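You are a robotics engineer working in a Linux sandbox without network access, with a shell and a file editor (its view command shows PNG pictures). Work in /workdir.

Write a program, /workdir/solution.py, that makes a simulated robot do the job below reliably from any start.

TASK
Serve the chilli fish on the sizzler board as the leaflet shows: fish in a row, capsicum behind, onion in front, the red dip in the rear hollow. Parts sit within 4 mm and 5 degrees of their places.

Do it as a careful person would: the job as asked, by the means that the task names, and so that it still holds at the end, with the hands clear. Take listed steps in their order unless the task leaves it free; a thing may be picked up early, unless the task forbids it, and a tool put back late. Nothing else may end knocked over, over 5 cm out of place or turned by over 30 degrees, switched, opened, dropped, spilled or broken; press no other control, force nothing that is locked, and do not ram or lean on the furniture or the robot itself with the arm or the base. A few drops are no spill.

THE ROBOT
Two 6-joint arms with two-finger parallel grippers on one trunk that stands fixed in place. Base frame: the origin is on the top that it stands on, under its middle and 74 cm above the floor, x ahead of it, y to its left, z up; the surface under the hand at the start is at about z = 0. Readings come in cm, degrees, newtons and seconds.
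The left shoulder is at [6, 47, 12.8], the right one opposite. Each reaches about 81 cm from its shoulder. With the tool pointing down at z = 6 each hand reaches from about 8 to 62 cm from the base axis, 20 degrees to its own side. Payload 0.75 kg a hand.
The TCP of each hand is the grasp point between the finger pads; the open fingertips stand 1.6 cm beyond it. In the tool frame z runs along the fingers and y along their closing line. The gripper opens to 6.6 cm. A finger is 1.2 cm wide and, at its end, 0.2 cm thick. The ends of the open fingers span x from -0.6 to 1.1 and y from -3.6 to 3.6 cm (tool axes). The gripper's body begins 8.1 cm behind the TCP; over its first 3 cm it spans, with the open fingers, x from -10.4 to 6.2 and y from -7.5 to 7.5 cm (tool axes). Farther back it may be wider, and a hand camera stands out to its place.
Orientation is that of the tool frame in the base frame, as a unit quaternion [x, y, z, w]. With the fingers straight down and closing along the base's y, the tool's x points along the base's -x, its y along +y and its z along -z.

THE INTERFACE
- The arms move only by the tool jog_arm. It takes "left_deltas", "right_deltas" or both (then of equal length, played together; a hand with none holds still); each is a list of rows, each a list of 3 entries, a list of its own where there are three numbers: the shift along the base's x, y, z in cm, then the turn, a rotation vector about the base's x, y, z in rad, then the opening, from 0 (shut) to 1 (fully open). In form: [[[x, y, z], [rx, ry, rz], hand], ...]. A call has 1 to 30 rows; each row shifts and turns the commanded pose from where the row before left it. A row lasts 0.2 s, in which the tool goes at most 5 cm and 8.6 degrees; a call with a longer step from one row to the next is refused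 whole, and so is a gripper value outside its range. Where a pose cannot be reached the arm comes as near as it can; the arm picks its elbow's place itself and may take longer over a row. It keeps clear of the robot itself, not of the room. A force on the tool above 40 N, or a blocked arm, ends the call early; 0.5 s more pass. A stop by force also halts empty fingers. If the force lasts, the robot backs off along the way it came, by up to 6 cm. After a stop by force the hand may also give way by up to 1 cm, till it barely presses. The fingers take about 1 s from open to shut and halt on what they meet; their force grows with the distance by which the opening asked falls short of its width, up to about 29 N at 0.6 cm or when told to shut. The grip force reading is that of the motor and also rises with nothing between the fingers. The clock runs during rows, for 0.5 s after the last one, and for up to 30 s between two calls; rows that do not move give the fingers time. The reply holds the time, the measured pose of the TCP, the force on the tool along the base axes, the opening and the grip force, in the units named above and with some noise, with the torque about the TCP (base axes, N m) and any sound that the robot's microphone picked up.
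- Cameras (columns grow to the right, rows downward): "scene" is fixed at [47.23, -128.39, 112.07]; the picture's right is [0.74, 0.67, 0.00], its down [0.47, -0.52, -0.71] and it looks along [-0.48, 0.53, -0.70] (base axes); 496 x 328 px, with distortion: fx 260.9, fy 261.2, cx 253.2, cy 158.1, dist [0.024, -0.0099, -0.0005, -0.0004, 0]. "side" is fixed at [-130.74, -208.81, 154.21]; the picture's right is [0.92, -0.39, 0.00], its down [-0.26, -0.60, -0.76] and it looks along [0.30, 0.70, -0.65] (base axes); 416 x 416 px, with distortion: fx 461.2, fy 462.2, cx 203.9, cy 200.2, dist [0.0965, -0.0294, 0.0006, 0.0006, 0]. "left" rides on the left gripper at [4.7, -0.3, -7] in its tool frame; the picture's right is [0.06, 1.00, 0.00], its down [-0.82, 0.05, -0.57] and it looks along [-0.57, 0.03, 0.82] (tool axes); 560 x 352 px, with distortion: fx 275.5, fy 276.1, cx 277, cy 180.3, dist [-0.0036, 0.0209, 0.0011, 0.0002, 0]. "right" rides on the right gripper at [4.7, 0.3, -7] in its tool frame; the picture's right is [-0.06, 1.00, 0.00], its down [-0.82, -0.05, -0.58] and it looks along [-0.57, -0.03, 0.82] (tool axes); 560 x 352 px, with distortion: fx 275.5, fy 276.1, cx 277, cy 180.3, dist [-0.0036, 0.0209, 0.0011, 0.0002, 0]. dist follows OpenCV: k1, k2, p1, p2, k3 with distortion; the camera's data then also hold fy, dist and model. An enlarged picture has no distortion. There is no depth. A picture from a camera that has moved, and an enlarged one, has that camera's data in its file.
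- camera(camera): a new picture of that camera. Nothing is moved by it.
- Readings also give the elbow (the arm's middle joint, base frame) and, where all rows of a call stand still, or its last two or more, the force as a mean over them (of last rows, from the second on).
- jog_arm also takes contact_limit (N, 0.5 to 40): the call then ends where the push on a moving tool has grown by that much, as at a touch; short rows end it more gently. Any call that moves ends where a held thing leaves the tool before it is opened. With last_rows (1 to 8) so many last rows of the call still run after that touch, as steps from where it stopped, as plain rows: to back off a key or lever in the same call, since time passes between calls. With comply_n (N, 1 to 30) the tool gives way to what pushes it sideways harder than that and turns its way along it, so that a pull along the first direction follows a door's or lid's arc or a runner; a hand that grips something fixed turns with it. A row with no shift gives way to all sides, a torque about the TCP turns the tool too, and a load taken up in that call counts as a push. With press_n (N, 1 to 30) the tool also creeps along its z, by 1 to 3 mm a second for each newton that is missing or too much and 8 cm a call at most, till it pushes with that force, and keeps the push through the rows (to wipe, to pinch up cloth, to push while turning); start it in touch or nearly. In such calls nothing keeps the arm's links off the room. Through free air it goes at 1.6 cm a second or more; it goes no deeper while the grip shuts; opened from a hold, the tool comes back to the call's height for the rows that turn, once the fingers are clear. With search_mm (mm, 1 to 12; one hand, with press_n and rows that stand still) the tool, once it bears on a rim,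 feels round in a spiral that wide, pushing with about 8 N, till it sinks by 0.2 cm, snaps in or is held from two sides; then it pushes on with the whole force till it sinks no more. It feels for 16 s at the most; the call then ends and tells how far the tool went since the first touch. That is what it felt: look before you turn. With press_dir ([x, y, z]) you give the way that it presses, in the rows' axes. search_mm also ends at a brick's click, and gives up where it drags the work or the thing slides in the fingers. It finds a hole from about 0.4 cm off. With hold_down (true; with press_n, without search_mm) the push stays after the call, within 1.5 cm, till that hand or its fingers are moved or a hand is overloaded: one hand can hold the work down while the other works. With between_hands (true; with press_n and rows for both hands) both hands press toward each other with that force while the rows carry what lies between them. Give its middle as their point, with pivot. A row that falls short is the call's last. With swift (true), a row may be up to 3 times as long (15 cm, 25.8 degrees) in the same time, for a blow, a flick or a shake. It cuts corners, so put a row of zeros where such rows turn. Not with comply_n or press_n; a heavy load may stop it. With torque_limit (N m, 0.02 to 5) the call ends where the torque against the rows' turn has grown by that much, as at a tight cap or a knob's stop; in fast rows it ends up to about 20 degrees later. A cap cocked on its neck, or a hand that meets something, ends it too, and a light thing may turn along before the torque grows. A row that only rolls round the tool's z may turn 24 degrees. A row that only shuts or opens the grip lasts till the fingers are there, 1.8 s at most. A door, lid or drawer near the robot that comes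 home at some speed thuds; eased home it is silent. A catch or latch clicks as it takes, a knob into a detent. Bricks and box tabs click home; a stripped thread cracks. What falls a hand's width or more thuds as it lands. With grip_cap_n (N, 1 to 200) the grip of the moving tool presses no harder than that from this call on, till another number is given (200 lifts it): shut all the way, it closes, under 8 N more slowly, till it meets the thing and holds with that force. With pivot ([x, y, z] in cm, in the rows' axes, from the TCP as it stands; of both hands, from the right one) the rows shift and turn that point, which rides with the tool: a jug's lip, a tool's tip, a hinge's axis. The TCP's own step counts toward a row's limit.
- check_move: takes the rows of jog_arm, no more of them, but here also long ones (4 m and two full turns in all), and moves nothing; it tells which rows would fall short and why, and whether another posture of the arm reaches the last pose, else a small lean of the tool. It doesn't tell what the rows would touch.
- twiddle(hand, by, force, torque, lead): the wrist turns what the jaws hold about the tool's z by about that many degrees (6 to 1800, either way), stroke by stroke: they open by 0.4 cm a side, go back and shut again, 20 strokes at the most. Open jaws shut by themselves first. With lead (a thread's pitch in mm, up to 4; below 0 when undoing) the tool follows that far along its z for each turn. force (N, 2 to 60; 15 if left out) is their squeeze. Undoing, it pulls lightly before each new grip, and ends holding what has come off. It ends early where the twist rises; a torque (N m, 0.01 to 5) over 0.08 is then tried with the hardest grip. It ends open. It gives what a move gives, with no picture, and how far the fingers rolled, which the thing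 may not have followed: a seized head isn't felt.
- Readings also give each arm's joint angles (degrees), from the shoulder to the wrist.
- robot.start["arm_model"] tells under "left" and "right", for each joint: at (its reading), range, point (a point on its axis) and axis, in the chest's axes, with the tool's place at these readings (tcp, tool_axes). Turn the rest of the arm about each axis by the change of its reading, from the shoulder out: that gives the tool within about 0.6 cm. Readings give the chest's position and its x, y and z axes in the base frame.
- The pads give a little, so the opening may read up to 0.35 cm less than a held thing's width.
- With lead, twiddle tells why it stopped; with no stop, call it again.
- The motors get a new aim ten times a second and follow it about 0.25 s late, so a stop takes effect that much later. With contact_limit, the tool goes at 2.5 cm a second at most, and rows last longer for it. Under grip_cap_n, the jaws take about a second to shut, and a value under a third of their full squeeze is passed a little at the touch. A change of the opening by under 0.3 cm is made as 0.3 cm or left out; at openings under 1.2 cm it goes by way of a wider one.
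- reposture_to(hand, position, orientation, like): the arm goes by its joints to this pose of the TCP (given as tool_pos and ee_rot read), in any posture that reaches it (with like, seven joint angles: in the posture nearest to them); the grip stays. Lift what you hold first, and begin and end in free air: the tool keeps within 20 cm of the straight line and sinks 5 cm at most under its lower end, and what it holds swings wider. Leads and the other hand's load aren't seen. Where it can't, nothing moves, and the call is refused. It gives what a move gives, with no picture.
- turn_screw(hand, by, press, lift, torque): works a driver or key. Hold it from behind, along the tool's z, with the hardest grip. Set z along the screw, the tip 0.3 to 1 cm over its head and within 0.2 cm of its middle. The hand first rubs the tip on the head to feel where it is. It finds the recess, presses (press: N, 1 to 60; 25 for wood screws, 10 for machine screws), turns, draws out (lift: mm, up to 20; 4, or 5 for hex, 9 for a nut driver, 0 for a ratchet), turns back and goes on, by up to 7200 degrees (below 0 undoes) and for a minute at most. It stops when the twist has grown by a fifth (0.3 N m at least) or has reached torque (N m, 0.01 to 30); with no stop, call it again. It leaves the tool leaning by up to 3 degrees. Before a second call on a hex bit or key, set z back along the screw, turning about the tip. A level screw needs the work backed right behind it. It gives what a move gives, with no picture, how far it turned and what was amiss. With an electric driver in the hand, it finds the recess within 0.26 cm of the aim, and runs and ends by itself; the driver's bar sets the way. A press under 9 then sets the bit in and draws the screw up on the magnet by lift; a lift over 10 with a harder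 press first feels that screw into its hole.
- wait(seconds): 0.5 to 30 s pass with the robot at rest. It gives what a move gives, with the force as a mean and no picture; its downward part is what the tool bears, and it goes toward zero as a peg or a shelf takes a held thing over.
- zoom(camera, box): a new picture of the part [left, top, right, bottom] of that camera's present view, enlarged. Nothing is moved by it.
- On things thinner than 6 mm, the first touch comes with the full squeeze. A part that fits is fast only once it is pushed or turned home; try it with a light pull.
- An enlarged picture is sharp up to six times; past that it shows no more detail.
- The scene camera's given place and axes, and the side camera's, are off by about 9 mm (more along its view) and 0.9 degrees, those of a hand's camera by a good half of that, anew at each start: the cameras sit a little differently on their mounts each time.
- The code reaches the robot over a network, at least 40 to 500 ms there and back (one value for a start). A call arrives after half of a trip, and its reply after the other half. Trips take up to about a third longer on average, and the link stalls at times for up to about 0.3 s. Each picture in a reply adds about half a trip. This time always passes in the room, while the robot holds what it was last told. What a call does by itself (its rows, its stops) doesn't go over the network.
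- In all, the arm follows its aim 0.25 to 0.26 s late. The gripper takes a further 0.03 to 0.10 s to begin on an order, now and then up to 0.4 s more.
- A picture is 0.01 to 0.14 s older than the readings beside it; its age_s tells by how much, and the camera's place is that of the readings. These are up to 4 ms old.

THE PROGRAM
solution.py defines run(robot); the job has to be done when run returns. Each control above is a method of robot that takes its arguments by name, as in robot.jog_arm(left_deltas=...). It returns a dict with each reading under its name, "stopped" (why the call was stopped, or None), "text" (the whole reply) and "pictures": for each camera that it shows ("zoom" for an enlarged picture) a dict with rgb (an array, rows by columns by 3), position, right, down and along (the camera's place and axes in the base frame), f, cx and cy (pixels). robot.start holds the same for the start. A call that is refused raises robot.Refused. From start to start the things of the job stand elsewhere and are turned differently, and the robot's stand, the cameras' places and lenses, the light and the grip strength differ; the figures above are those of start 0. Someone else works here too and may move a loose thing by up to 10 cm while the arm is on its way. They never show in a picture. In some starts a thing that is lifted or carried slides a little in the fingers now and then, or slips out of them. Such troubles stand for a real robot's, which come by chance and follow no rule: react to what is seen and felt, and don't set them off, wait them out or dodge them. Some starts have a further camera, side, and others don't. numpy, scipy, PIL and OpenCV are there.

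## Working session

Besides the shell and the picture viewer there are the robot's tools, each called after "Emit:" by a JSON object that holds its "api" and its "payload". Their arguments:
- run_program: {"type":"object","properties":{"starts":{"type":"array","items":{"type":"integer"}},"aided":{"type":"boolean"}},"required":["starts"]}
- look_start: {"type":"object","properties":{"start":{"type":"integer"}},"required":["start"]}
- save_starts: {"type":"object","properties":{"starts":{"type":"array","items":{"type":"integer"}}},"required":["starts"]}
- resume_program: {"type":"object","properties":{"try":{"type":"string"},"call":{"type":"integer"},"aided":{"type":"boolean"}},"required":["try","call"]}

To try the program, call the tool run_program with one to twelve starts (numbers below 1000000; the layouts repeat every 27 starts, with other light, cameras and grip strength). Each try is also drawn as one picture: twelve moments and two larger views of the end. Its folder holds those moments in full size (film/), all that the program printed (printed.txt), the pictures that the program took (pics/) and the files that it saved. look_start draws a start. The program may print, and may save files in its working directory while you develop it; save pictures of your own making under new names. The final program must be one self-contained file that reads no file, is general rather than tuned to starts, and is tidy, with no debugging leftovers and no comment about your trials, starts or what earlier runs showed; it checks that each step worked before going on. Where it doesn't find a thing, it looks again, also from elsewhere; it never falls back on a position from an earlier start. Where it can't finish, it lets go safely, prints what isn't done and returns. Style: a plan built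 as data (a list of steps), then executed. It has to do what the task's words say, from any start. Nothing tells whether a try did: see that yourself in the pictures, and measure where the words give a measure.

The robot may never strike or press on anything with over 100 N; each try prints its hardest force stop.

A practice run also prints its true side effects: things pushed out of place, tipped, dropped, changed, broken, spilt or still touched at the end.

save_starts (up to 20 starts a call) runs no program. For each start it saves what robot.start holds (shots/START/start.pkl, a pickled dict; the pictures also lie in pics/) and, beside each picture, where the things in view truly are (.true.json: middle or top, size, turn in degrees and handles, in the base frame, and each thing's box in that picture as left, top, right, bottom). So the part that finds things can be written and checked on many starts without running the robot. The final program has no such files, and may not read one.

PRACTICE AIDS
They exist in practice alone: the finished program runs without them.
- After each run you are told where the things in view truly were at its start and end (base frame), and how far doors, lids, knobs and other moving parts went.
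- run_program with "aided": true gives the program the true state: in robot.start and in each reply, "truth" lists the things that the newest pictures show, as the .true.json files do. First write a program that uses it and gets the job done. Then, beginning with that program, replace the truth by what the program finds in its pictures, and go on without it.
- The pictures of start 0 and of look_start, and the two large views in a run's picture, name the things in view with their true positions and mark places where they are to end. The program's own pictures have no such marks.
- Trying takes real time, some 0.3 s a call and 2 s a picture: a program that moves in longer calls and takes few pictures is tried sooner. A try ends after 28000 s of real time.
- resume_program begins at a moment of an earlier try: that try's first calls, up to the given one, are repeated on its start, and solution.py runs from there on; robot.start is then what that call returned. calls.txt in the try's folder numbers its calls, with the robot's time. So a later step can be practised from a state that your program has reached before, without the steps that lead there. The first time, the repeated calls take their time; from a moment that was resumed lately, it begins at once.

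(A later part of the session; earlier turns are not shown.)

```bash
cd /workdir; cat src/30_view.py src/40_shapes.py src/45_sight.py
```

```text
# ------------------------------------------------------------------ pictures

# One shut finger in the tool frame: up its outer edge, the tip's corners, up its inner edge.
FINGER = np.array([[1.595, 1.715, -2.027], [0.916, 0.1, 1.473], [0.916, 0, 1.473],
                   [-0.073, 0, 1.473], [-2.318, 0.626, -4.527]])
KNUCKLE = np.array([[2.3, 0.15, -3.85], [2.3, 9.0, -3.85], [0.5, 9.0, -5.5], [0.5, 0.15, -5.5]])


def finger_points(points, gap, side):
    return (points + [0, gap / 2, 0]) * [1, side, 1]


def ramp(values, low, high):
    return np.clip((values - low) / (high - low), 0, 1)


def sample(image, pixels, outside=None):
    options = {"mode": "nearest"} if outside is None else {"cval": outside}
    return ndimage.map_coordinates(image, [pixels[..., 1], pixels[..., 0]], order=1, **options)


class View:
    """A hand camera's picture without distortion, with the camera's place and colour maps."""

    def __init__(self, picture, arm):
        self.arm, self.gap = arm, arm.gap
        self.focal, self.centre = picture["f"], np.array([picture["cx"], picture["cy"]])
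        lens = np.array([[self.focal, 0, self.centre[0]], [0, picture.get("fy", self.focal), self.centre[1]], [0, 0, 1]])
        ideal = lens.copy()
        ideal[1, 1] = self.focal
        self.size = picture["rgb"].shape[1::-1]
        maps = cv2.initUndistortRectifyMap(lens, np.array(picture.get("dist", [0] * 5), float), None, ideal,
                                           self.size, cv2.CV_32FC1)
        rgb = cv2.remap(np.ascontiguousarray(picture["rgb"]), *maps, cv2.INTER_LINEAR, borderMode=cv2.BORDER_REPLICATE)
        self.rgb = cv2.GaussianBlur(rgb.astype(np.float32), (0, 0), 0.8)
        red, green, blue = np.log(self.rgb + 8).transpose(2, 0, 1)
        self.warm = red - blue                                  # follows the colour of the light
        self.pink = red - green + 0.6 * (blue - green)          # hardly depends on it
        self.yellow = green - blue
        self.light = green
        self.reading = arm.solve(camera_pose(picture) @ inverse(arm.given_mount), arm.reading)[0]
        self.maps = {}
        self.update()

    def update(self):
        """Takes up the arm's present calibration and drift."""
        self.tool = self.arm.drift @ self.arm.forward(self.reading + self.arm.bias)[0]
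        self.frame = self.tool @ self.arm.mount
        mask = np.zeros(self.size[::-1], np.uint8)
        for side in (1, -1):
            edge = self.project(place(self.tool, finger_points(FINGER, self.gap, side)))
            outline = [edge[1] + 9 * (edge[0] - edge[1]), *edge[1:4], edge[3] + 9 * (edge[4] - edge[3])]
            cv2.fillPoly(mask, [np.int32(outline)], 1)
            cv2.fillPoly(mask, [np.int32(self.project(place(self.tool, finger_points(KNUCKLE, self.gap, side))))], 1)
        self.hidden = cv2.dilate(mask, np.ones((7, 7), np.uint8)).astype(np.float32)

    @property
    def eye(self):
        return self.frame[:3, 3]

    def local(self, points):
        return (points - self.eye) @ self.frame[:3, :3]

    def project(self, points):
        local = self.local(points)
        return local[..., :2] / np.maximum(local[..., 2:], 0.5) * self.focal + self.centre

    def ground(self, pixels, z):
        """Where the rays through pixels meet the level z."""
        flat_rays = (np.asarray(pixels, float) - self.centre) / self.focal
        rays = flat_rays @ self.frame[:3, :2].T + self.frame[:3, 2]
        return self.eye + rays * ((z - self.eye[2]) / np.minimum(rays[..., 2:], -0.02))

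    def sees(self, points):
        return sample(self.hidden, self.project(points), 1) < 0.5

    def slope(self, points, normals):
        """How fast the pixels of points move along their normals as the points move."""
        local = self.local(points)
        depth = np.maximum(local[:, 2:], 0.5)
        rates = np.c_[normals, -(normals * local[:, :2]).sum(1, keepdims=True) / depth] * self.focal / depth
        return rates @ self.frame[:3, :3].T

    def normals(self, points, tangents):
        """Unit vectors in the picture across an edge: outward, for an outline that runs anticlockwise."""
        along = unit(self.project(points + 0.01 * tangents) - self.project(points))
        return np.c_[-along[:, 1], along[:, 0]]

    def colour(self, name):
        if name not in self.maps:
            self.maps[name] = COLOURS[name](self).astype(np.float32)
        return self.maps[name]


def wood_map(view):
    """Warmer than the table top, which is what the palest part of a picture shows."""
    lit = (view.hidden < 0.5) & (view.light > np.log(50)) & (view.light < np.log(245)) & (np.abs(view.pink) < 0.2)
    pale = np.clip(np.percentile(view.warm[lit], 12), 0.1, 0.5) if lit.sum() > 500 else 0.3
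    return ramp(view.warm, pale, pale + 0.45) * ramp(view.pink, -0.3, -0.15)


def closed(field, size=9):
    """Fills the streaks that highlights cut into a colour."""
    kernel = cv2.getStructuringElement(cv2.MORPH_ELLIPSE, (size, size))
    return cv2.morphologyEx(field, cv2.MORPH_CLOSE, kernel)


def deep_map(view):
    """Much darker than what lies round it."""
    return ramp(closed(view.light, 61) - view.light, 0.4, 0.8)


def tray_map(view):
    """Less warm than what lies round it."""
    warm = np.clip(view.warm, -0.1, 0.6)
    return ramp(cv2.GaussianBlur(warm, (0, 0), 12) - cv2.GaussianBlur(warm, (0, 0), 1.5), -0.025, 0.025)


def band(values, low, high, soft=0.05):
    return ramp(values, low - soft, low + soft) * ramp(-values, -high - soft, -high + soft)


COLOURS = {
    # Maps that fall off sharply at a thing's edge.
    "wood": wood_map,
    "pale": lambda view: ramp(-cv2.GaussianBlur(view.warm, (0, 0), 1), -0.65, 0) * 5,
    "dark": lambda view: ramp(-view.rgb.max(2), -140, 0) * 1.5,
    "red": lambda view: closed(ramp(view.pink, 0.1, 0.42)),
    "purple": lambda view: closed(ramp(view.pink, 0.25, 0.7)),
    "green": lambda view: closed(ramp(-view.pink, 0.55, 1.15)),
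    "bright red": lambda view: ramp(view.pink, 0.5, 0.95),
    "flesh": lambda view: closed(view.yellow, 7) * 2,
    "leaf": lambda view: ramp(view.rgb[..., 1], 0, 200) * 1.5 * ramp(-view.pink, -0.15, 0.0),
    # Maps that tell the kinds of things apart.
    "is tray": tray_map,
    "is leaf": lambda view: band(view.pink, -0.7, -0.08, 0.03),
    "is fish": lambda view: closed(ramp(view.pink, 0.25, 0.35) * ramp(view.yellow, 0.0, 0.1), 5),
    "is capsicum": lambda view: closed(ramp(-view.pink, 0.7, 0.9), 5),
    "is onion": lambda view: closed(ramp(view.pink, 0.35, 0.5) * ramp(-view.yellow, -0.05, 0.05), 5),
    "is chilli": lambda view: ramp(view.pink, 0.7, 0.85) * ramp(view.yellow, 0.0, 0.1),
    "is soy": lambda view: deep_map(view) * band(view.pink, 0.1, 0.45),
    "is lime": lambda view: closed(band(view.pink, -1.0, -0.12, 0.03), 5),
    "is handle": lambda view: deep_map(view) * band(view.pink, -0.15, 0.15),
    "is cloth": lambda view: ramp(view.yellow, 0.6, 0.8) * band(view.pink, -0.7, 0.2),
}


def find_edges(view, field, points, normals, reach, blocked=None):
    """Seeks where a map falls off along the normals. Gives which points are in view, which were found, and where."""
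    pixels = view.project(points)
    steps = np.arange(-reach - 1, reach + 1.01, 0.5)
    lines = pixels[:, None] + steps[:, None] * normals[:, None]
    covered = sample(view.hidden if blocked is None else blocked, lines, 1) > 0.05
    fall = -np.gradient(sample(field, lines), axis=1) * 2
    fall[ndimage.maximum_filter1d(covered, 3, axis=1)] = 0
    best = (fall * (1 - 0.5 * np.abs(steps) / (reach + 1))).argmax(1)
    rows = np.arange(len(best))
    peak = fall[rows, best]
    weights = np.clip(fall - 0.5 * peak[:, None], 0, None) * (np.abs(steps - steps[best, None]) < 3)
    shift = (weights * steps).sum(1) / (weights.sum(1) + 1e-9)
    near_cover = ndimage.maximum_filter1d(covered, 7, axis=1)
    visible = ~near_cover[:, len(steps) // 2]
    found = (peak > 0.06) & ~near_cover[rows, best] & (best > 0) & (best < len(steps) - 1)
    return visible, found, pixels + shift[:, None] * normals


def robust_step(jacobian, errors, scale, prior_errors, prior_sigma):
    """One Gauss-Newton step that discounts pixel errors beyond scale and keeps near a prior."""
    weights = 1 / (1 + (errors / scale) ** 2) / max(scale, 1.5) ** 2
    stiffness = 1 / np.asarray(prior_sigma, float) ** 2
    normal = jacobian.T @ (jacobian * weights[:, None]) + np.diag(stiffness)
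    return -np.linalg.solve(normal, jacobian.T @ (weights * errors) + stiffness * prior_errors)


# ------------------------------------------------------------------ shapes
# Each shape's origin lies under its middle. outline() tells what a view should show of its edge:
# points of the shape, and their outward normals in the picture. Its fringe is by how many pixels
# its colour reaches beyond that edge.

def table(text, columns):
    return np.array(text.split(), float).reshape(-1, columns) / 100


def circle(radius, count=48):
    angles = np.linspace(0, 2 * np.pi, count + 1)
    return radius * np.c_[np.cos(angles), np.sin(angles)]


def resample(polygon, spacing):
    """Evenly spaced points round a polygon, and their tangents."""
    closed = np.vstack([polygon, polygon[:1]])
    way = np.r_[0, np.cumsum(np.linalg.norm(np.diff(closed, axis=0), axis=1))]
    marks = np.arange(spacing / 2, way[-1], spacing)
    before, points, after = (np.transpose([np.interp((marks + shift) % way[-1], way, axis) for axis in closed.T])
                             for shift in (-0.1, 0, 0.1))
    return points, unit(after - before)


def rounded_box(length, width, radius):
    arcs = [circle(radius, 32)[8 * k:8 * k + 9] + [x * (length / 2 - radius), y * (width / 2 - radius)]
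            for k, (x, y) in enumerate(((1, 1), (-1, 1), (-1, -1), (1, -1)))]
    return np.vstack(arcs)


def block(x, y, z):
    return np.stack(np.meshgrid(x, y, z), -1).reshape(-1, 3).astype(float)


def toward_eye(points, eye, z):
    """Where the lines from points to the eye pass the level z."""
    return points + (eye - points) * ((z - points[:, 2:]) / (eye[2] - points[:, 2:]))


class Patch:
    """A level patch of one colour."""

    def __init__(self, polygon, z, colour, spacing=0.5, fringe=0.0):
        points, tangents = resample(polygon, spacing)
        self.points, self.tangents = at_height(points, z), at_height(tangents, 0)
        self.colour, self.fringe = colour, fringe

    def shown(self, eye):
        return self.points, self.tangents

    def outline(self, view, frame):
        points, tangents = self.shown(place(inverse(frame), view.eye))
        return points, view.normals(place(frame, points), tangents @ frame[:3, :3].T)


class Slab(Patch):
    """An upright slab: of a side that faces the camera, the lower edge bounds it."""

    def shown(self, eye):
        facing = ((eye - self.points) * np.cross(self.tangents, UP)).sum(1) > 0
        return self.points * np.where(facing[:, None], [1, 1, 0], 1), self.tangents


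class Leaf(Patch):
    """The cabbage leaf, as far as the dish's wall lets it show."""

    def shown(self, eye):
        clear = (np.abs(toward_eye(self.points, eye, 2.0)[:, :2]) < [11.0, 6.6]).all(1)
        return self.points[clear], self.tangents[clear]


class Dip(Patch):
    """The surface of a dip, as far as it shows through the mouth of its glass."""
    radius, level, top = 2.43, 2.5, 3.4

    def __init__(self, mouth, colour, fringe):
        super().__init__(circle(self.radius), self.level, colour, 0.3, fringe)
        self.mouth, self.rim = mouth, Patch(circle(mouth), self.top, colour, 0.3)

    def shown(self, eye):
        far = np.hypot(*toward_eye(self.points, eye, self.top)[:, :2].T) < self.mouth
        near = np.hypot(*toward_eye(self.rim.points, eye, self.level)[:, :2].T) < self.radius
        return np.r_[self.points[far], self.rim.points[near]], np.r_[self.tangents[far], self.rim.tangents[near]]


class Skin:
    """A curved surface of one colour: a grid whose rows run anticlockwise and follow each other upward."""

    def __init__(self, grid, colour, fringe):
        self.points, self.colour, self.fringe = np.reshape(grid, (-1, 3)), colour, fringe
        index = np.arange(len(self.points)).reshape(np.shape(grid)[:2])
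        self.faces = np.stack([index[:-1, :-1], index[:-1, 1:], index[1:, 1:], index[1:, :-1]], -1).reshape(-1, 4)

    def outline(self, view, frame):
        pixels, count = np.clip(view.project(place(frame, self.points)), -2000, 2000), len(self.points)
        first, second = (pixels[self.faces[:, k + 2]] - pixels[self.faces[:, k]] for k in (0, 1))
        faces = self.faces[first[:, 0] * second[:, 1] < first[:, 1] * second[:, 0]]
        mask = np.zeros(view.size[::-1], np.uint8)
        for corners in np.int32(np.round(pixels * 16))[faces]:
            cv2.fillConvexPoly(mask, corners, 1, shift=4)
        start, end = faces.ravel(), np.roll(faces, -1, 1).ravel()
        along = pixels[end] - pixels[start]
        normals = unit(along @ [[0, 1], [-1, 0]])
        keep = ~np.isin(start * count + end, end * count + start) & (np.linalg.norm(along, axis=1) > 0.5)
        keep &= sample(mask, (pixels[start] + pixels[end]) / 2 + 2 * normals, 0) == 0
        return (self.points[start[keep]] + self.points[end[keep]]) / 2, normals[keep]


# A fish piece's radii as shares of an ellipsoid's: 40 round each of 8 latitudes.
FISH_RADII = table("""
    113 120 123 132 138 130 122 120 117 111 104 102 100 101 104 109 115 117 115 114
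    111 115 118 114 117 120 121 116 106 109 115 113 114 120 134 132 120 114 110 106
     97 107 112 114 128 125 116 112 104  98  95  95  92  95  98 100 101 101 100 100
     97  97  97 100 104 105 106 104  98  95  98 100 104 117 125 120 113 105 100  96
     87  92  99 101 105 105 100  98  92  90  90  91  91  93  93  93  97  98  97  94
     89  88  88  90  94  99  98  99  91  88  90  93  97 120 123 106 103  99  93  90
     86  86  92  96  98  97  94  95  92  93  93  96  93  92  94  95  98 100  99 102
     96  90  91  89  98 106 104 103  96  90  92  93  95  99 104 101  95  93  91  87
     87  89  94 100 102 100 100 102 102 102  99  98  91  97 100 101 104 116 113 104
    102  94  94  93 100 114 118 114 108  96  98 100 104 106 103 102  98  95  92  87
     95 102 108 111 109 110 115 120 113 108 107 104  96 100 102 104 110 114 121 119
    103 100  99  99 101 107 110 110 110 104  99 102 109 113 111 105 102 100  98  96
    111 113 115 120 122 126 125 121 115 108 102  99  97 101 105 108 113 118 123 121
    111 109 107 106 104 102 103 103 105 106 102  99 102 107 109 107 109 109 109 110
    105 106 107 108 109 110 110 109 107 104 102 100  98  99 101 103 105 107 110 109
    106 104 103 102 101 100 100 101 102 102 101 100 101 102 103 102 103 104 104 105
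""", 40)

LEAF_EDGE = table("""
     927 -309   918 -192   940 -117   974   83   984  205   959  244   891  303   884  323   882  373   869  394
     847  407   737  427   716  447   690  490   646  510   465  507   315  534   160  544  -176  540  -292  525
    -431  494  -638  497  -667  487  -731  441  -860  427  -885  417  -899  398  -894  306  -942  243  -956  198
    -890 -172  -898 -209  -927 -272  -932 -307  -911 -341  -845 -383  -828 -447  -802 -470  -755 -478  -633 -471
    -595 -478  -518 -509  -463 -517  -152 -497   177 -504   406 -532   488 -533   545 -520   627 -486   731 -479
     776 -469   798 -448   804 -390   812 -376   900 -338
""", 2)


def fish_skin():
    latitudes = np.radians([-42, -28, -12, 4, 19, 33, 48, 66, 90])
    radii = np.pad(np.r_[FISH_RADII, np.full((1, 40), 0.95)], ((0, 0), (0, 1)), "wrap")
    sphere = np.array([at_height(circle(np.cos(angle), 40), np.sin(angle)) for angle in latitudes])
    return Skin(sphere * radii[..., None] * [2.3, 1.55, 1.22] + [0.04, 0.08, 1.22], "red", -1.0)


CHUNK_CORNERS = np.array([[-1.23, -0.93], [1.21, -1.23], [-1.905, 0.99], [1.905, 1.23]])


def chunk_skin(colour, fringe):
    """The skin of a vegetable chunk arches over its four corners."""
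    narrow, wide = (np.linspace(*ends, 13) for ends in (CHUNK_CORNERS[:2], CHUNK_CORNERS[2:]))
    arch = 1.705 - 0.885 * np.linspace(-1, 1, 13) ** 2
    return Skin([at_height(row, arch) for row in np.linspace(narrow, wide, 8)], colour, fringe)


def handle_skin():
    square = resample(np.array([[-20, -4], [20, -4], [20, 4], [-20, 4]]), 2)[0] / [20, 4]
    square = np.vstack([square, square[:1]])
    profile = (0.08, 0), (0, 0.2), (0, 1.22), (0.15, 1.42), (0.665, 1.42)
    return Skin([at_height(square * [4.335 - inset, 0.665 - inset] + [5.035, 0], z) for inset, z in profile],
                "dark", 1.5)


BOARD_SHAPE = Slab(rounded_box(36.6, 22.0, 1.3), 2.0, "wood")
BOWL_SHAPE = Patch(circle(1.0) * [2.7, 1.9] + [-6.7, 0], 1.0, "light")


# ------------------------------------------------------------------ finding and measuring

Match = collections.namedtuple("Match", "points normals pixels expected")
Fit = collections.namedtuple("Fit", "frame share count")


def match_outline(shape, view, frame, reach, blocked=None):
    """Pairs the outline of a shape at a pose with the edges that a view shows near it."""
    points, normals = shape.outline(view, frame)
    visible, found, pixels = find_edges(view, view.colour(shape.colour), place(frame, points), normals, reach, blocked)
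    return Match(points[found], normals[found], pixels[found], visible.sum())


def cover(view, clouds):
    """The pixels behind the fingers and behind other things, which are given as convex clouds of points."""
    mask = np.zeros(view.hidden.shape, np.uint8)
    for cloud in clouds:
        if view.local(cloud)[:, 2].min() > 1:
            cv2.fillConvexPoly(mask, cv2.convexHull(np.int32(np.clip(view.project(cloud), -2000, 2000))), 1)
    return np.maximum(view.hidden, cv2.dilate(mask, np.ones((5, 5), np.uint8)))


def fit(shape, views, guess, sigma, reach=0.5, others=(), pivot=(0, 0, 0)):
    """The pose at which a shape's outline lies on the edges in some views, within reach cm of a guess.

    sigma tells how far the guess may be off at the shape's pivot: three shifts and three turns (rad).
    The result also tells what share of the outline in view fits, and how many points that is.
    """
    frame, about, fringe = guess, pose(pivot), shape.fringe
    scales = [view.focal / np.linalg.norm(view.eye - place(guess, pivot)) for view in views]
    covers = [cover(view, others) for view in views]
    for width in (reach, reach, reach / 2, min(reach / 3, 0.2), 0.12):
        reaches = [max(3, round(width * scale)) for scale in scales]
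        matches = [match_outline(shape, view, frame, *rest) for view, *rest in zip(views, reaches, covers)]
        for _ in range(2):
            blocks, errors = [], []
            for view, match in zip(views, matches):
                points = place(frame, match.points)
                slope = view.slope(points, match.normals)
                blocks.append(np.c_[slope, np.cross(points - place(frame, pivot), slope), np.ones(len(points))])
                errors.append(((view.project(points) - match.pixels) * match.normals).sum(1) + fringe)
            errors = np.concatenate(errors)
            prior = np.r_[offset(guess @ about, frame @ about), fringe - shape.fringe]
            step = robust_step(np.vstack(blocks), errors, max(reaches) / 3, prior, [*sigma, 0.4])
            frame, fringe = shifted(frame @ about, step[:6]) @ inverse(about), fringe + step[6]
    count = np.exp(-0.5 * (errors / max(1.3, 0.06 * max(scales))) ** 2).sum()
    return Fit(frame, count / max(sum(match.expected for match in matches), 20), count)


def edge_strength(shape, views, frame):
    """How clearly an outline shows as an edge, whether the inside is the darker or the lighter."""
    strengths = [0.0]
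    for view in views:
        points, normals = shape.outline(view, frame)
        points = place(frame, points)
        steps = np.arange(-4, 4.1)[:, None] * view.focal / np.linalg.norm(view.eye - frame[:3, 3]) / 12
        lines = view.project(points)[:, None] + steps * normals[:, None]
        strengths += list(np.abs(np.diff(sample(view.light, lines))).max(1)[view.sees(points)])
    return np.percentile(strengths, 35)


class Overhead:
    """A map of one colour seen from above, pieced together from views."""
    cell = 0.4
    grid = np.stack(np.broadcast_arrays(*np.meshgrid(np.arange(8, 62, cell), np.arange(-72, 76, cell)), 0.0), -1)

    def __init__(self, views, colour, heights):
        points = self.grid + np.asarray(heights)[..., None] * UP
        total, self.seen = np.zeros(points.shape[:2]), np.zeros(points.shape[:2])
        for view in views:
            pixels = view.project(points)
            steep = np.clip(unit(view.eye - points)[..., 2] - 0.45, 0, 1)
            weight = (sample(view.hidden, pixels, 1) < 0.5) * steep ** 4
            total += weight * sample(view.colour(colour), pixels)
            self.seen += weight
        self.value = total / (self.seen + 1e-12)

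    def find(self, length, width, yaws, count, border=1.1):
        """The level poses at which the colour best fills a box and not its border, each with its score up to 1."""
        votes = ((2 * self.value - 1) * (self.seen > 1e-7)).astype(np.float32)
        half = int((np.hypot(length, width) / 2 + border) / self.cell) + 2
        grid = np.stack(np.meshgrid(*[np.arange(-half, half + 1) * self.cell] * 2), -1)
        radius, scores = min(length / 2, width / 2, 2.5), []
        for yaw in yaws:
            local = np.abs(grid @ flat(yaw=yaw)[:2, :2]) - [length / 2 - radius, width / 2 - radius]
            beyond = np.linalg.norm(np.maximum(local, 0), axis=-1) + np.minimum(local.max(-1), 0) - radius
            inside, outside = (beyond < 0) & (beyond > -3), (beyond > border / 3) & (beyond < border * 4 / 3)
            kernel = np.float32(inside / inside.sum() - outside / outside.sum()) / 2
            scores.append(cv2.filter2D(votes, -1, kernel, borderType=cv2.BORDER_CONSTANT))
        best, turns, found = np.max(scores, 0), np.argmax(scores, 0), []
        for _ in range(count):
            spot = np.unravel_index(best.argmax(), best.shape)
            found.append((flat(*self.grid[spot][:2], 0, yaws[turns[spot]]), best[spot]))
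            best[np.linalg.norm(self.grid - self.grid[spot], axis=-1) < max(2.6, length / 2)] = -1
        return found
```

```bash
cd /workdir; cat src/50_calib.py src/55_kinds.py src/60_scene.py
```

```text
# ------------------------------------------------------------------ calibration

def finger_edges(gap):
    points, tangents = [], []
    for side in (1, -1):
        corners = finger_points(FINGER, gap, side)
        for start, count, low, high in ((0, 20, 0, 0.96), (2, 6, 0.2, 0.8), (3, 24, 0.03, 1)):
            edge = corners[start + 1] - corners[start]
            points.append(corners[start] + np.linspace(low, high, count)[:, None] * edge)
            tangents.append(np.tile(edge * side, (count, 1)))
    return np.vstack(points), np.vstack(tangents)


def calibrate_mount(arm, views):
    """Finds how the camera sits on the hand from the fingers' edges. Tells what share of them fit."""
    points, tangents = finger_edges(views[0].gap)
    dark = np.min([view.colour("dark") for view in views], axis=0)
    view, nothing = copy.copy(views[0]), np.zeros_like(dark)
    view.frame = arm.given_mount
    normals, soft = view.normals(points, tangents), cv2.GaussianBlur(dark, (0, 0), 2)
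    grid = np.arange(-1.2, 1.21, 0.15)
    shifts = np.stack(np.meshgrid(grid, grid, 1.4 * grid), -1).reshape(-1, 3)
    pixels = view.project(points - shifts[:, None])
    contrast = (sample(soft, pixels - 4 * normals) - sample(soft, pixels + 4 * normals)).sum(1)
    view.frame = moved(view.frame, shifts[contrast.argmax()])
    for reach in (8, 5, 3, 3):
        normals = view.normals(points, tangents)
        visible, found, pixels = find_edges(view, dark, points, normals, reach, nothing)
        for _ in range(3):
            errors = ((view.project(points) - pixels) * normals).sum(1)[found]
            slope = view.slope(points, normals)[found]
            jacobian = -np.c_[slope, np.cross(points[found] - view.eye, slope)]
            step = robust_step(jacobian / 0.5, errors / 0.5, reach / 2, offset(arm.given_mount, view.frame),
                               [0.45] * 3 + [0.007] * 3)
            view.frame = shifted(view.frame, step)
    arm.mount = view.frame
    return (np.abs(errors) < 1).sum() / max(visible.sum(), 1)


def calibrate_joints(views, board):
    """Fits the arms' joint biases and the board's pose to the board's outline in all views."""
    arms = list({view.arm.side: view.arm for view in views}.values())
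    sigma = np.r_[np.tile(np.radians([1.2, 0.7, 0.7, 3, 2, 4]), len(arms)), 5, 5, 0.3]
    for reach in (24, 24, 16, 10, 6, 4, 3):
        matches = [match_outline(BOARD_SHAPE, view, board, reach) for view in views]
        for _ in range(3):
            blocks, errors = [], []
            for view, match in zip(views, matches):
                points = place(board, match.points)
                slope = view.slope(points, match.normals)
                _, joints, axes = view.arm.forward(view.reading + view.arm.bias)
                block = np.zeros((len(points), len(sigma)))
                column = 6 * arms.index(view.arm)
                block[:, column:column + 6] = -(np.cross(axes, points[:, None] - joints) * slope[:, None]).sum(2)
                block[:, -3:] = np.c_[slope[:, :2], np.cross(points - board[:3, 3], slope)[:, 2]]
                blocks.append(block)
                errors.append(((view.project(points) - match.pixels) * match.normals).sum(1))
            prior = np.r_[np.concatenate([arm.bias for arm in arms]), 0, 0, 0]
            step = robust_step(np.vstack(blocks), np.concatenate(errors), max(reach / 4, 1.0), prior, sigma)
            for arm, change in zip(arms, step[:-3].reshape(-1, 6)):
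                arm.bias = arm.bias + change
            board = shifted(board, np.r_[step[-3:-1], 0, 0, 0, step[-1]])
            for view in views:
                view.update()
    shares = [(np.abs(error) < 2).sum() / max(match.expected, 1) for error, match in zip(errors, matches)]
    return board, shares


# ------------------------------------------------------------------ kinds of things and how to take them

TIP = np.array([0.3, 0.0, 1.6])
LEANS = (0, 10, -10, 20, -20, 30, -30)

# How far a finger opens beyond a thing, how far it then keeps from others, and what that costs in a plan.
Room = collections.namedtuple("Room", "opening keep cost")
ROOMS = [Room(0.7, 0.35, 0.0), Room(0.45, 0.2, 0.6), Room(0.27, 0.1, 2.0)]

Grip = collections.namedtuple("Grip", "tool pinch width cost")
Blot = collections.namedtuple("Blot", "colour length width z x")


def hand_cloud(gap, shut):
    """Points on the lower faces of the hand, and where its fingertips pass as they close from gap to shut."""
    finger = [block(np.linspace(-0.3, 0.95, 4), (shut / 2, (shut + gap) / 4 + 0.1), [TIP[2]])]
    for rise in (0, 0.3, 0.6, 1.0, 1.5, 2.0, 2.7, 3.5, 5.0):
        xs = np.linspace(-0.3 - 0.37 * rise, 0.95 + 0.2 * rise, 4)
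        finger += [block(xs, [gap / 2 + 0.2 + 0.43 * rise], [TIP[2] - rise]), block(xs[::3], [gap / 2], [TIP[2] - rise])]
    finger = np.vstack(finger)
    body = block(np.linspace(-10.4, 6.2, 6), np.linspace(-7.5, 7.5, 6), [-8.1])
    return np.vstack([finger, finger * [1, -1, 1], body, block((3, 6.5), (-2.5, 0, 2.5), [-6])])


def pinches(point, yaw, width, tips, cost=0.0, roll=0.0):
    """Grips that close on a point of a thing, along its y turned by yaw and roll, from both sides and leaning.

    tips gives, for some heights of the fingertips over the thing's foot, what they cost in a plan.
    """
    grips = []
    for tip, extra in tips.items():
        pinch = np.r_[point[:2], max(point[2], tip + 0.25)]
        line = flat(*pinch, yaw) @ pose(rotation=turn([np.radians(roll), 0, 0]))
        for lean in LEANS:
            sine, cosine = np.sin(np.radians(lean)), np.cos(np.radians(lean))
            aside = 0.5 * sine
            depth = (pinch[2] - tip - abs(0.6 * sine) + aside * sine) / cosine
            pad = TIP + [aside, 0, -depth]
            grips += [Grip(line @ tool_pose((0, 0, 0), side, lean) @ pose(-pad), pinch, width, cost + extra + lean ** 2 / 400)
                      for side in (0, 180)]
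    return grips


def layers(points, heights):
    """The outlines of a rounded body, each with the height that it reaches."""
    hulls = [cv2.convexHull(np.float32(points[points[:, 2] >= low, :2]))[:, 0] for low in (0, *heights[:-1])]
    return [at_height(hull, high) for hull, high in zip(hulls, heights)]


class Kind:
    """What is known of a kind of thing.

    shape is its outline in a picture and blot the patch of colour that it is found by. levels are
    its tops and hollows, later ones drawn over earlier ones. bears tells whether others stand on it,
    turns in how many ways it looks the same, and drop from how high it is let go.
    """

    def __init__(self, name, count, shape, blot, levels, grips=(), force=5, bears=False, turns=1, drop=-0.08,
                 brush=0.0):
        self.name, self.count, self.shape, self.blot, self.levels = name, count, shape, blot, levels
        self.grips, self.force, self.bears, self.turns, self.drop = grips, force, bears, turns, drop
        self.cloud = np.vstack([*levels, *(level * [0.85, 0.85, 0] for level in levels)])
        self.brush = brush
        self.middle = np.array([blot.x, 0, blot.z])
        self.hands = [np.array([place(grip.tool, hand_cloud(opening(grip, room), grip.width)) for grip in grips])
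                      for room in ROOMS]


def opening(grip, room):
    return min(grip.width + 2 * room.opening, FULL_GAP)


def chunk(name, colour, fringe):
    skin = chunk_skin(colour, fringe)
    lengthwise = pinches((0, 0.25, 0.8), 90, 3.6, {0.35: 0, 0.55: 1.0}, 0.2)
    across = pinches((0, 0, 1.4), 0, 2.45, {0.5: 0, 0.85: 0.3, 1.1: 0.8, 1.35: 2.0})
    return Kind(name, 2, skin, Blot("is " + name, 3.3, 2.2, 1.2, 0), layers(skin.points, (1.1, 1.4, 1.7)), lengthwise + across)


def fish():
    skin, tips = fish_skin(), {0.6: 0, 1.0: 0.5, 1.45: 2.0}
    lengthwise = [pinches((0, y, 1.3), 90, 4.55, tips, cost) for y, cost in ((0.2, 0), (-0.2, 0.5), (0.6, 0.7))]
    across = [pinches((x, 0.08, 1.3), 0, 3.3, tips, cost) for x, cost in ((0, 0.2), (-0.6, 0.8), (0.6, 0.8))]
    return Kind("fish", 5, skin, Blot("is fish", 4.2, 3.0, 1.2, 0), layers(skin.points, (1.6, 1.9, 2.2, 2.45)),
                sum(lengthwise + across, []))


def dip(name, shape):
    return Kind(name + " dip", 1, shape, Blot("is " + name, 4.8, 4.8, 2.7, 0), [at_height(circle(2.8), 3.4)],
                pinches((0, 0, 3.3), 0, 5.6, {2.2: 0}), force=10, turns=24)


DISH_SEAT = flat(-4.5, 2.6, 1.4)
HOLLOWS = {"chilli dip": (13.8, 6.8), "soy dip": (13.8, -0.2), "lime": (13.8, -7.0)}
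SPOON_SEAT = flat(-4.8, -7.8, 1.4)

KINDS = {kind.name: kind for kind in [
    Kind("board", 1, BOARD_SHAPE, Blot("wood", 36.6, 22, 2.0, 0),
         [at_height(rounded_box(36.6, 22, 1.3), 2.0), place(DISH_SEAT, at_height(rounded_box(22.8, 13.9, 1.5), 0)),
          place(SPOON_SEAT, at_height(rounded_box(20, 4.4, 1), 0)),
          *(at_height(circle(radius) + spot, 1.4) for spot, radius in zip(HOLLOWS.values(), (2.3, 2.3, 1.8)))],
         bears=True, turns=2),
    Kind("tray", 2, Patch(rounded_box(24, 30, 1.6), 1.3, "pale"), Blot("is tray", 24, 30, 1.0, 0),
         [at_height(rounded_box(24, 30, 1.6), 1.3), at_height(rounded_box(23.3, 29.3, 1.3), 0.4)], bears=True, turns=2),
    Kind("dish", 1, Leaf(LEAF_EDGE, 0.45, "leaf"), Blot("is leaf", 18.8, 10.2, 0.45, 0),
         [at_height(rounded_box(26.6, 4.4, 0.5), 2.0), at_height(rounded_box(23.4, 14.5, 2), 2.0),
          at_height(rounded_box(21.7, 12.8, 1.4), 0.45)],
         pinches((0, 6.75, 1.3), 0, 0.7, {0.55: 0}, roll=-18) + pinches((0, -6.75, 1.3), 0, 0.7, {0.55: 0}, roll=18),
         force=200, bears=True, drop=0.35, brush=0.45),
    dip("chilli", Dip(2.62, "bright red", -0.45)),
    dip("soy", Dip(2.79, "dark", 0.2)),
    chunk("capsicum", "green", -0.95),
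    chunk("onion", "purple", -0.3),
    fish(),
    Kind("lime", 1, Patch(circle(1.625), 2.1, "flesh", 0.25), Blot("is lime", 3.9, 3.9, 2.0, 0), [at_height(circle(2.03), 2.1)],
         pinches((0, 0, 1.9), 0, 4.05, {1.1: 0, 1.5: 1.0}), turns=24),
    Kind("spoon", 1, handle_skin(), Blot("is handle", 8.6, 1.6, 1.0, 5.03),
         [at_height(rounded_box(6, 0.8, 0.3) + [-2, 0], 1.2), at_height(circle(1.0) * [2.7, 1.9] + [-6.7, 0], 1.2),
          at_height(rounded_box(8.7, 1.35, 0.2) + [5.03, 0], 1.42)],
         [grip for x, cost in ((2.3, 0), (3.8, 1.0)) for grip in pinches((x, 0, 0.9), 0, 1.4, {0.4: 0, 0.75: 1.0, 1.1: 2.5}, cost)],
         force=15),
]}


# ------------------------------------------------------------------ the table and what is on it

class Thing:
    def __init__(self, kind, frame):
        self.kind, self.frame = kind, frame

    def cloud(self):
        return place(self.frame, self.kind.cloud)

    def levels(self):
        return [place(self.frame, level) for level in self.kind.levels]

    def outside(self, spot):
        """How far a spot lies outside of the thing, seen from above; below 0 within it."""
        hull = cv2.convexHull(np.float32(self.cloud()[:, :2]))
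        return -cv2.pointPolygonTest(hull, (float(spot[0]), float(spot[1])), True)


class Relief:
    """A map of heights, from the levels of some bodies."""
    cell, corner, size = 0.1, np.array([0.0, -80.0]), (800, 1600)

    def __init__(self, bodies):
        self.maps = {0: np.zeros(self.size, np.float32)}
        for levels in bodies:
            layer = np.zeros(self.size, np.float32)
            for level in levels:
                corners = np.int32((level[:, :2] - self.corner) / self.cell * 16)[:, ::-1]
                cv2.fillConvexPoly(layer, np.ascontiguousarray(corners), float(level[:, 2].max()), shift=4)
            np.maximum(self.maps[0], layer, out=self.maps[0])

    def top(self, points, keep=0):
        """The greatest height within keep cm of points."""
        if keep not in self.maps:
            width = 2 * round(keep / self.cell) + 1
            self.maps[keep] = cv2.dilate(self.maps[0], cv2.getStructuringElement(cv2.MORPH_ELLIPSE, (width, width)))
        cells = np.clip(np.rint((points[..., :2] - self.corner) / self.cell), 0, np.array(self.size) - 1).astype(int)
        return self.maps[keep][cells[..., 0], cells[..., 1]]


def cloth_levels(views):
    """The outline of the napkin, as something to keep the fingers off."""
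    overhead = Overhead(views, "is cloth", 0.5)
    labels, count = ndimage.label(ndimage.binary_opening(closed(np.float32(overhead.value)) > 0.5, iterations=5))
    sizes = np.bincount(labels.ravel())[1:]
    if count == 0 or sizes.max() * overhead.cell ** 2 < 80:
        return []
    return [at_height(cv2.convexHull(np.float32(overhead.grid[labels == sizes.argmax() + 1][:, :2]))[:, 0], 0.9)]


class Scene:
    """The things on the table as last seen, all standing level at the height of what is under them."""

    def __init__(self, views):
        self.things, self.fixtures = [], []
        for kind in KINDS.values():
            self.find(kind, views)
            if kind.name == "board" and self.things:
                self.fixtures = [self.leaflet_levels(), cloth_levels(views)]

    def all(self, name):
        return [thing for thing in self.things if thing.kind.name == name]

    def one(self, name):
        if not self.all(name):
            raise Trouble("the %s is not to be seen" % name)
        return self.all(name)[0]

    def missing(self):
        return [name for name, kind in KINDS.items() if len(self.all(name)) < kind.count]

    def leaflet_levels(self):
        """The leaflet leans back behind the board: steps that keep the hands out of that space."""
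        x, y = self.one("board").frame[:2, 3]
        return [at_height(rounded_box(40, 44, 1) + [x + 36 + 0.72 * z, y], z + 1) for z in range(26)]

    def relief(self, without=None):
        return Relief(self.fixtures + [thing.levels() for thing in self.things if thing is not without])

    def bearers(self, kind):
        """The things that one of a kind may stand on."""
        return [thing for thing in self.things if thing.kind.bears and thing.kind is not kind and kind.grips]

    def standing(self, kind, frame):
        """A pose set level on what lies under it."""
        spread = block((-0.25, 0, 0.25), (-0.25, 0, 0.25), [0]) * [kind.blot.length, kind.blot.width, 0]
        foot = place(frame, kind.middle + spread)
        result = levelled(frame, kind.middle)
        result[2, 3] = np.median(Relief([thing.levels() for thing in self.bearers(kind)]).top(foot))
        return result

    def in_front(self, thing):
        return [other.cloud() for other in self.things if other is not thing and not other.kind.bears]

    def find(self, kind, views):
        """Adds the things of a kind that the views show: first by their colour, then by their outline."""
        blot = kind.blot
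        floor = Relief([thing.levels() for thing in self.bearers(kind)]).top(Overhead.grid)
        overhead = Overhead(views, blot.colour, ndimage.median_filter(floor, 7) + blot.z)
        if not kind.grips:
            sweeps = [range(-135, -45, 3), range(-45, 45, 3)]
        else:
            sweeps = [[0] if kind.turns > 2 else range(0, 180, 5 if blot.length > 6 else 20)]
        candidates = []
        for yaws in sweeps:
            patches = overhead.find(blot.length, blot.width, yaws, kind.count + 8)
            patches = [(frame, score) for frame, score in patches if score > 0.3 and not self.taken(kind, frame)]
            for frame, score in patches[:kind.count + 1]:
                found = self.settle(kind, frame, views)
                note("find", kind.name, "%.2f" % score, frame[:2, 3], "%.2f" % found.share)  #DBG
                if found.share > 0.45:
                    candidates.append((score * found.share, found.frame))
        for _, frame in sorted(candidates, key=lambda candidate: -candidate[0]):
            if len(self.all(kind.name)) < kind.count and not self.taken(kind, frame @ flat(blot.x)):
                self.things.append(Thing(kind, self.standing(kind, frame)))

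    def taken(self, kind, patch):
        """Whether a patch of colour belongs to the leaflet, the napkin or a thing already found."""
        spot = patch[:3, 3]
        if self.fixtures and Relief(self.fixtures).top(spot) > (0 if kind.name in ("dish", "lime") else 1):
            return True
        rivals = [thing for thing in self.things
                  if not thing.kind.bears or thing.kind is kind or (kind.name, thing.kind.name) == ("spoon", "dish")]
        return any(thing.outside(spot) < 0.3 for thing in rivals)

    def settle(self, kind, patch, views):
        """Fits a kind's outline, either way round, to a patch of its colour in the views that show it best."""
        chosen, fits = nearest(views, patch[:3, 3], 3 if kind.grips else 10), []
        for side in (0, 180) if kind.turns == 1 else (0,):
            found = Fit(patch @ flat(yaw=side) @ flat(-kind.blot.x), 0, 0)
            for reach in (1.0, 0.5):
                found = fit(kind.shape, chosen, self.standing(kind, found.frame), (1, 1, 0.1, 0.005, 0.005, 0.3), reach,
                            self.in_front(None), kind.middle)
            fits.append(found)
        if kind.name == "spoon":
            return max(fits, key=lambda found: edge_strength(
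                BOWL_SHAPE, nearest(views, place(found.frame, BOWL_SHAPE.points.mean(0))), found.frame))
        return max(fits, key=lambda found: found.share)

    def align(self, view, bearer, spot):
        """Corrects the arm's drift so that, round a spot, a bearer shows where it is known to stand."""
        pivot = place(inverse(bearer.frame), spot)
        found = fit(bearer.kind.shape, [view], bearer.frame, (0.3, 0.3, 0.15, 0.01, 0.01, 0.01), 0.8,
                    self.in_front(bearer), pivot)
        note("   align", bearer.kind.name, "%.2f %d" % found[1:], offset(bearer.frame @ pose(pivot), found.frame @ pose(pivot)) * [1, 1, 1, 57, 57, 57])  #DBG
        if found.share < 0.45 or found.count < 15:
            return False
        view.arm.drift = bearer.frame @ inverse(found.frame) @ view.arm.drift
        view.update()
        return True

    def track(self, thing, view, reach=0.7):
        """Takes up a thing's pose from a view. Gives how much higher it seems than it should stand, if it is seen."""
        kind, middle = thing.kind, thing.kind.middle
        sigma = (0.6, 0.6, 0.12, 0.01, 0.01, 0.2 if kind.turns == 1 else 0.001)
        found = fit(kind.shape, [view], thing.frame, sigma, reach, self.in_front(thing), middle)
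        thing.found = found  #DBG
        if found.share < 0.55:
            return None
        thing.frame = self.standing(kind, found.frame)
        return place(found.frame, middle)[2] - place(thing.frame, middle)[2]


def nearest(views, spot, count=3):
    """The views that show a spot from nearest and most steeply."""
    def merit(view):
        ring = spot + at_height(circle(2.5, 8), 0)
        return view.sees(ring).mean() ** 2 * unit(view.eye - spot)[2] ** 3 / np.linalg.norm(view.eye - spot)
    return sorted(views, key=merit)[-count:]
```

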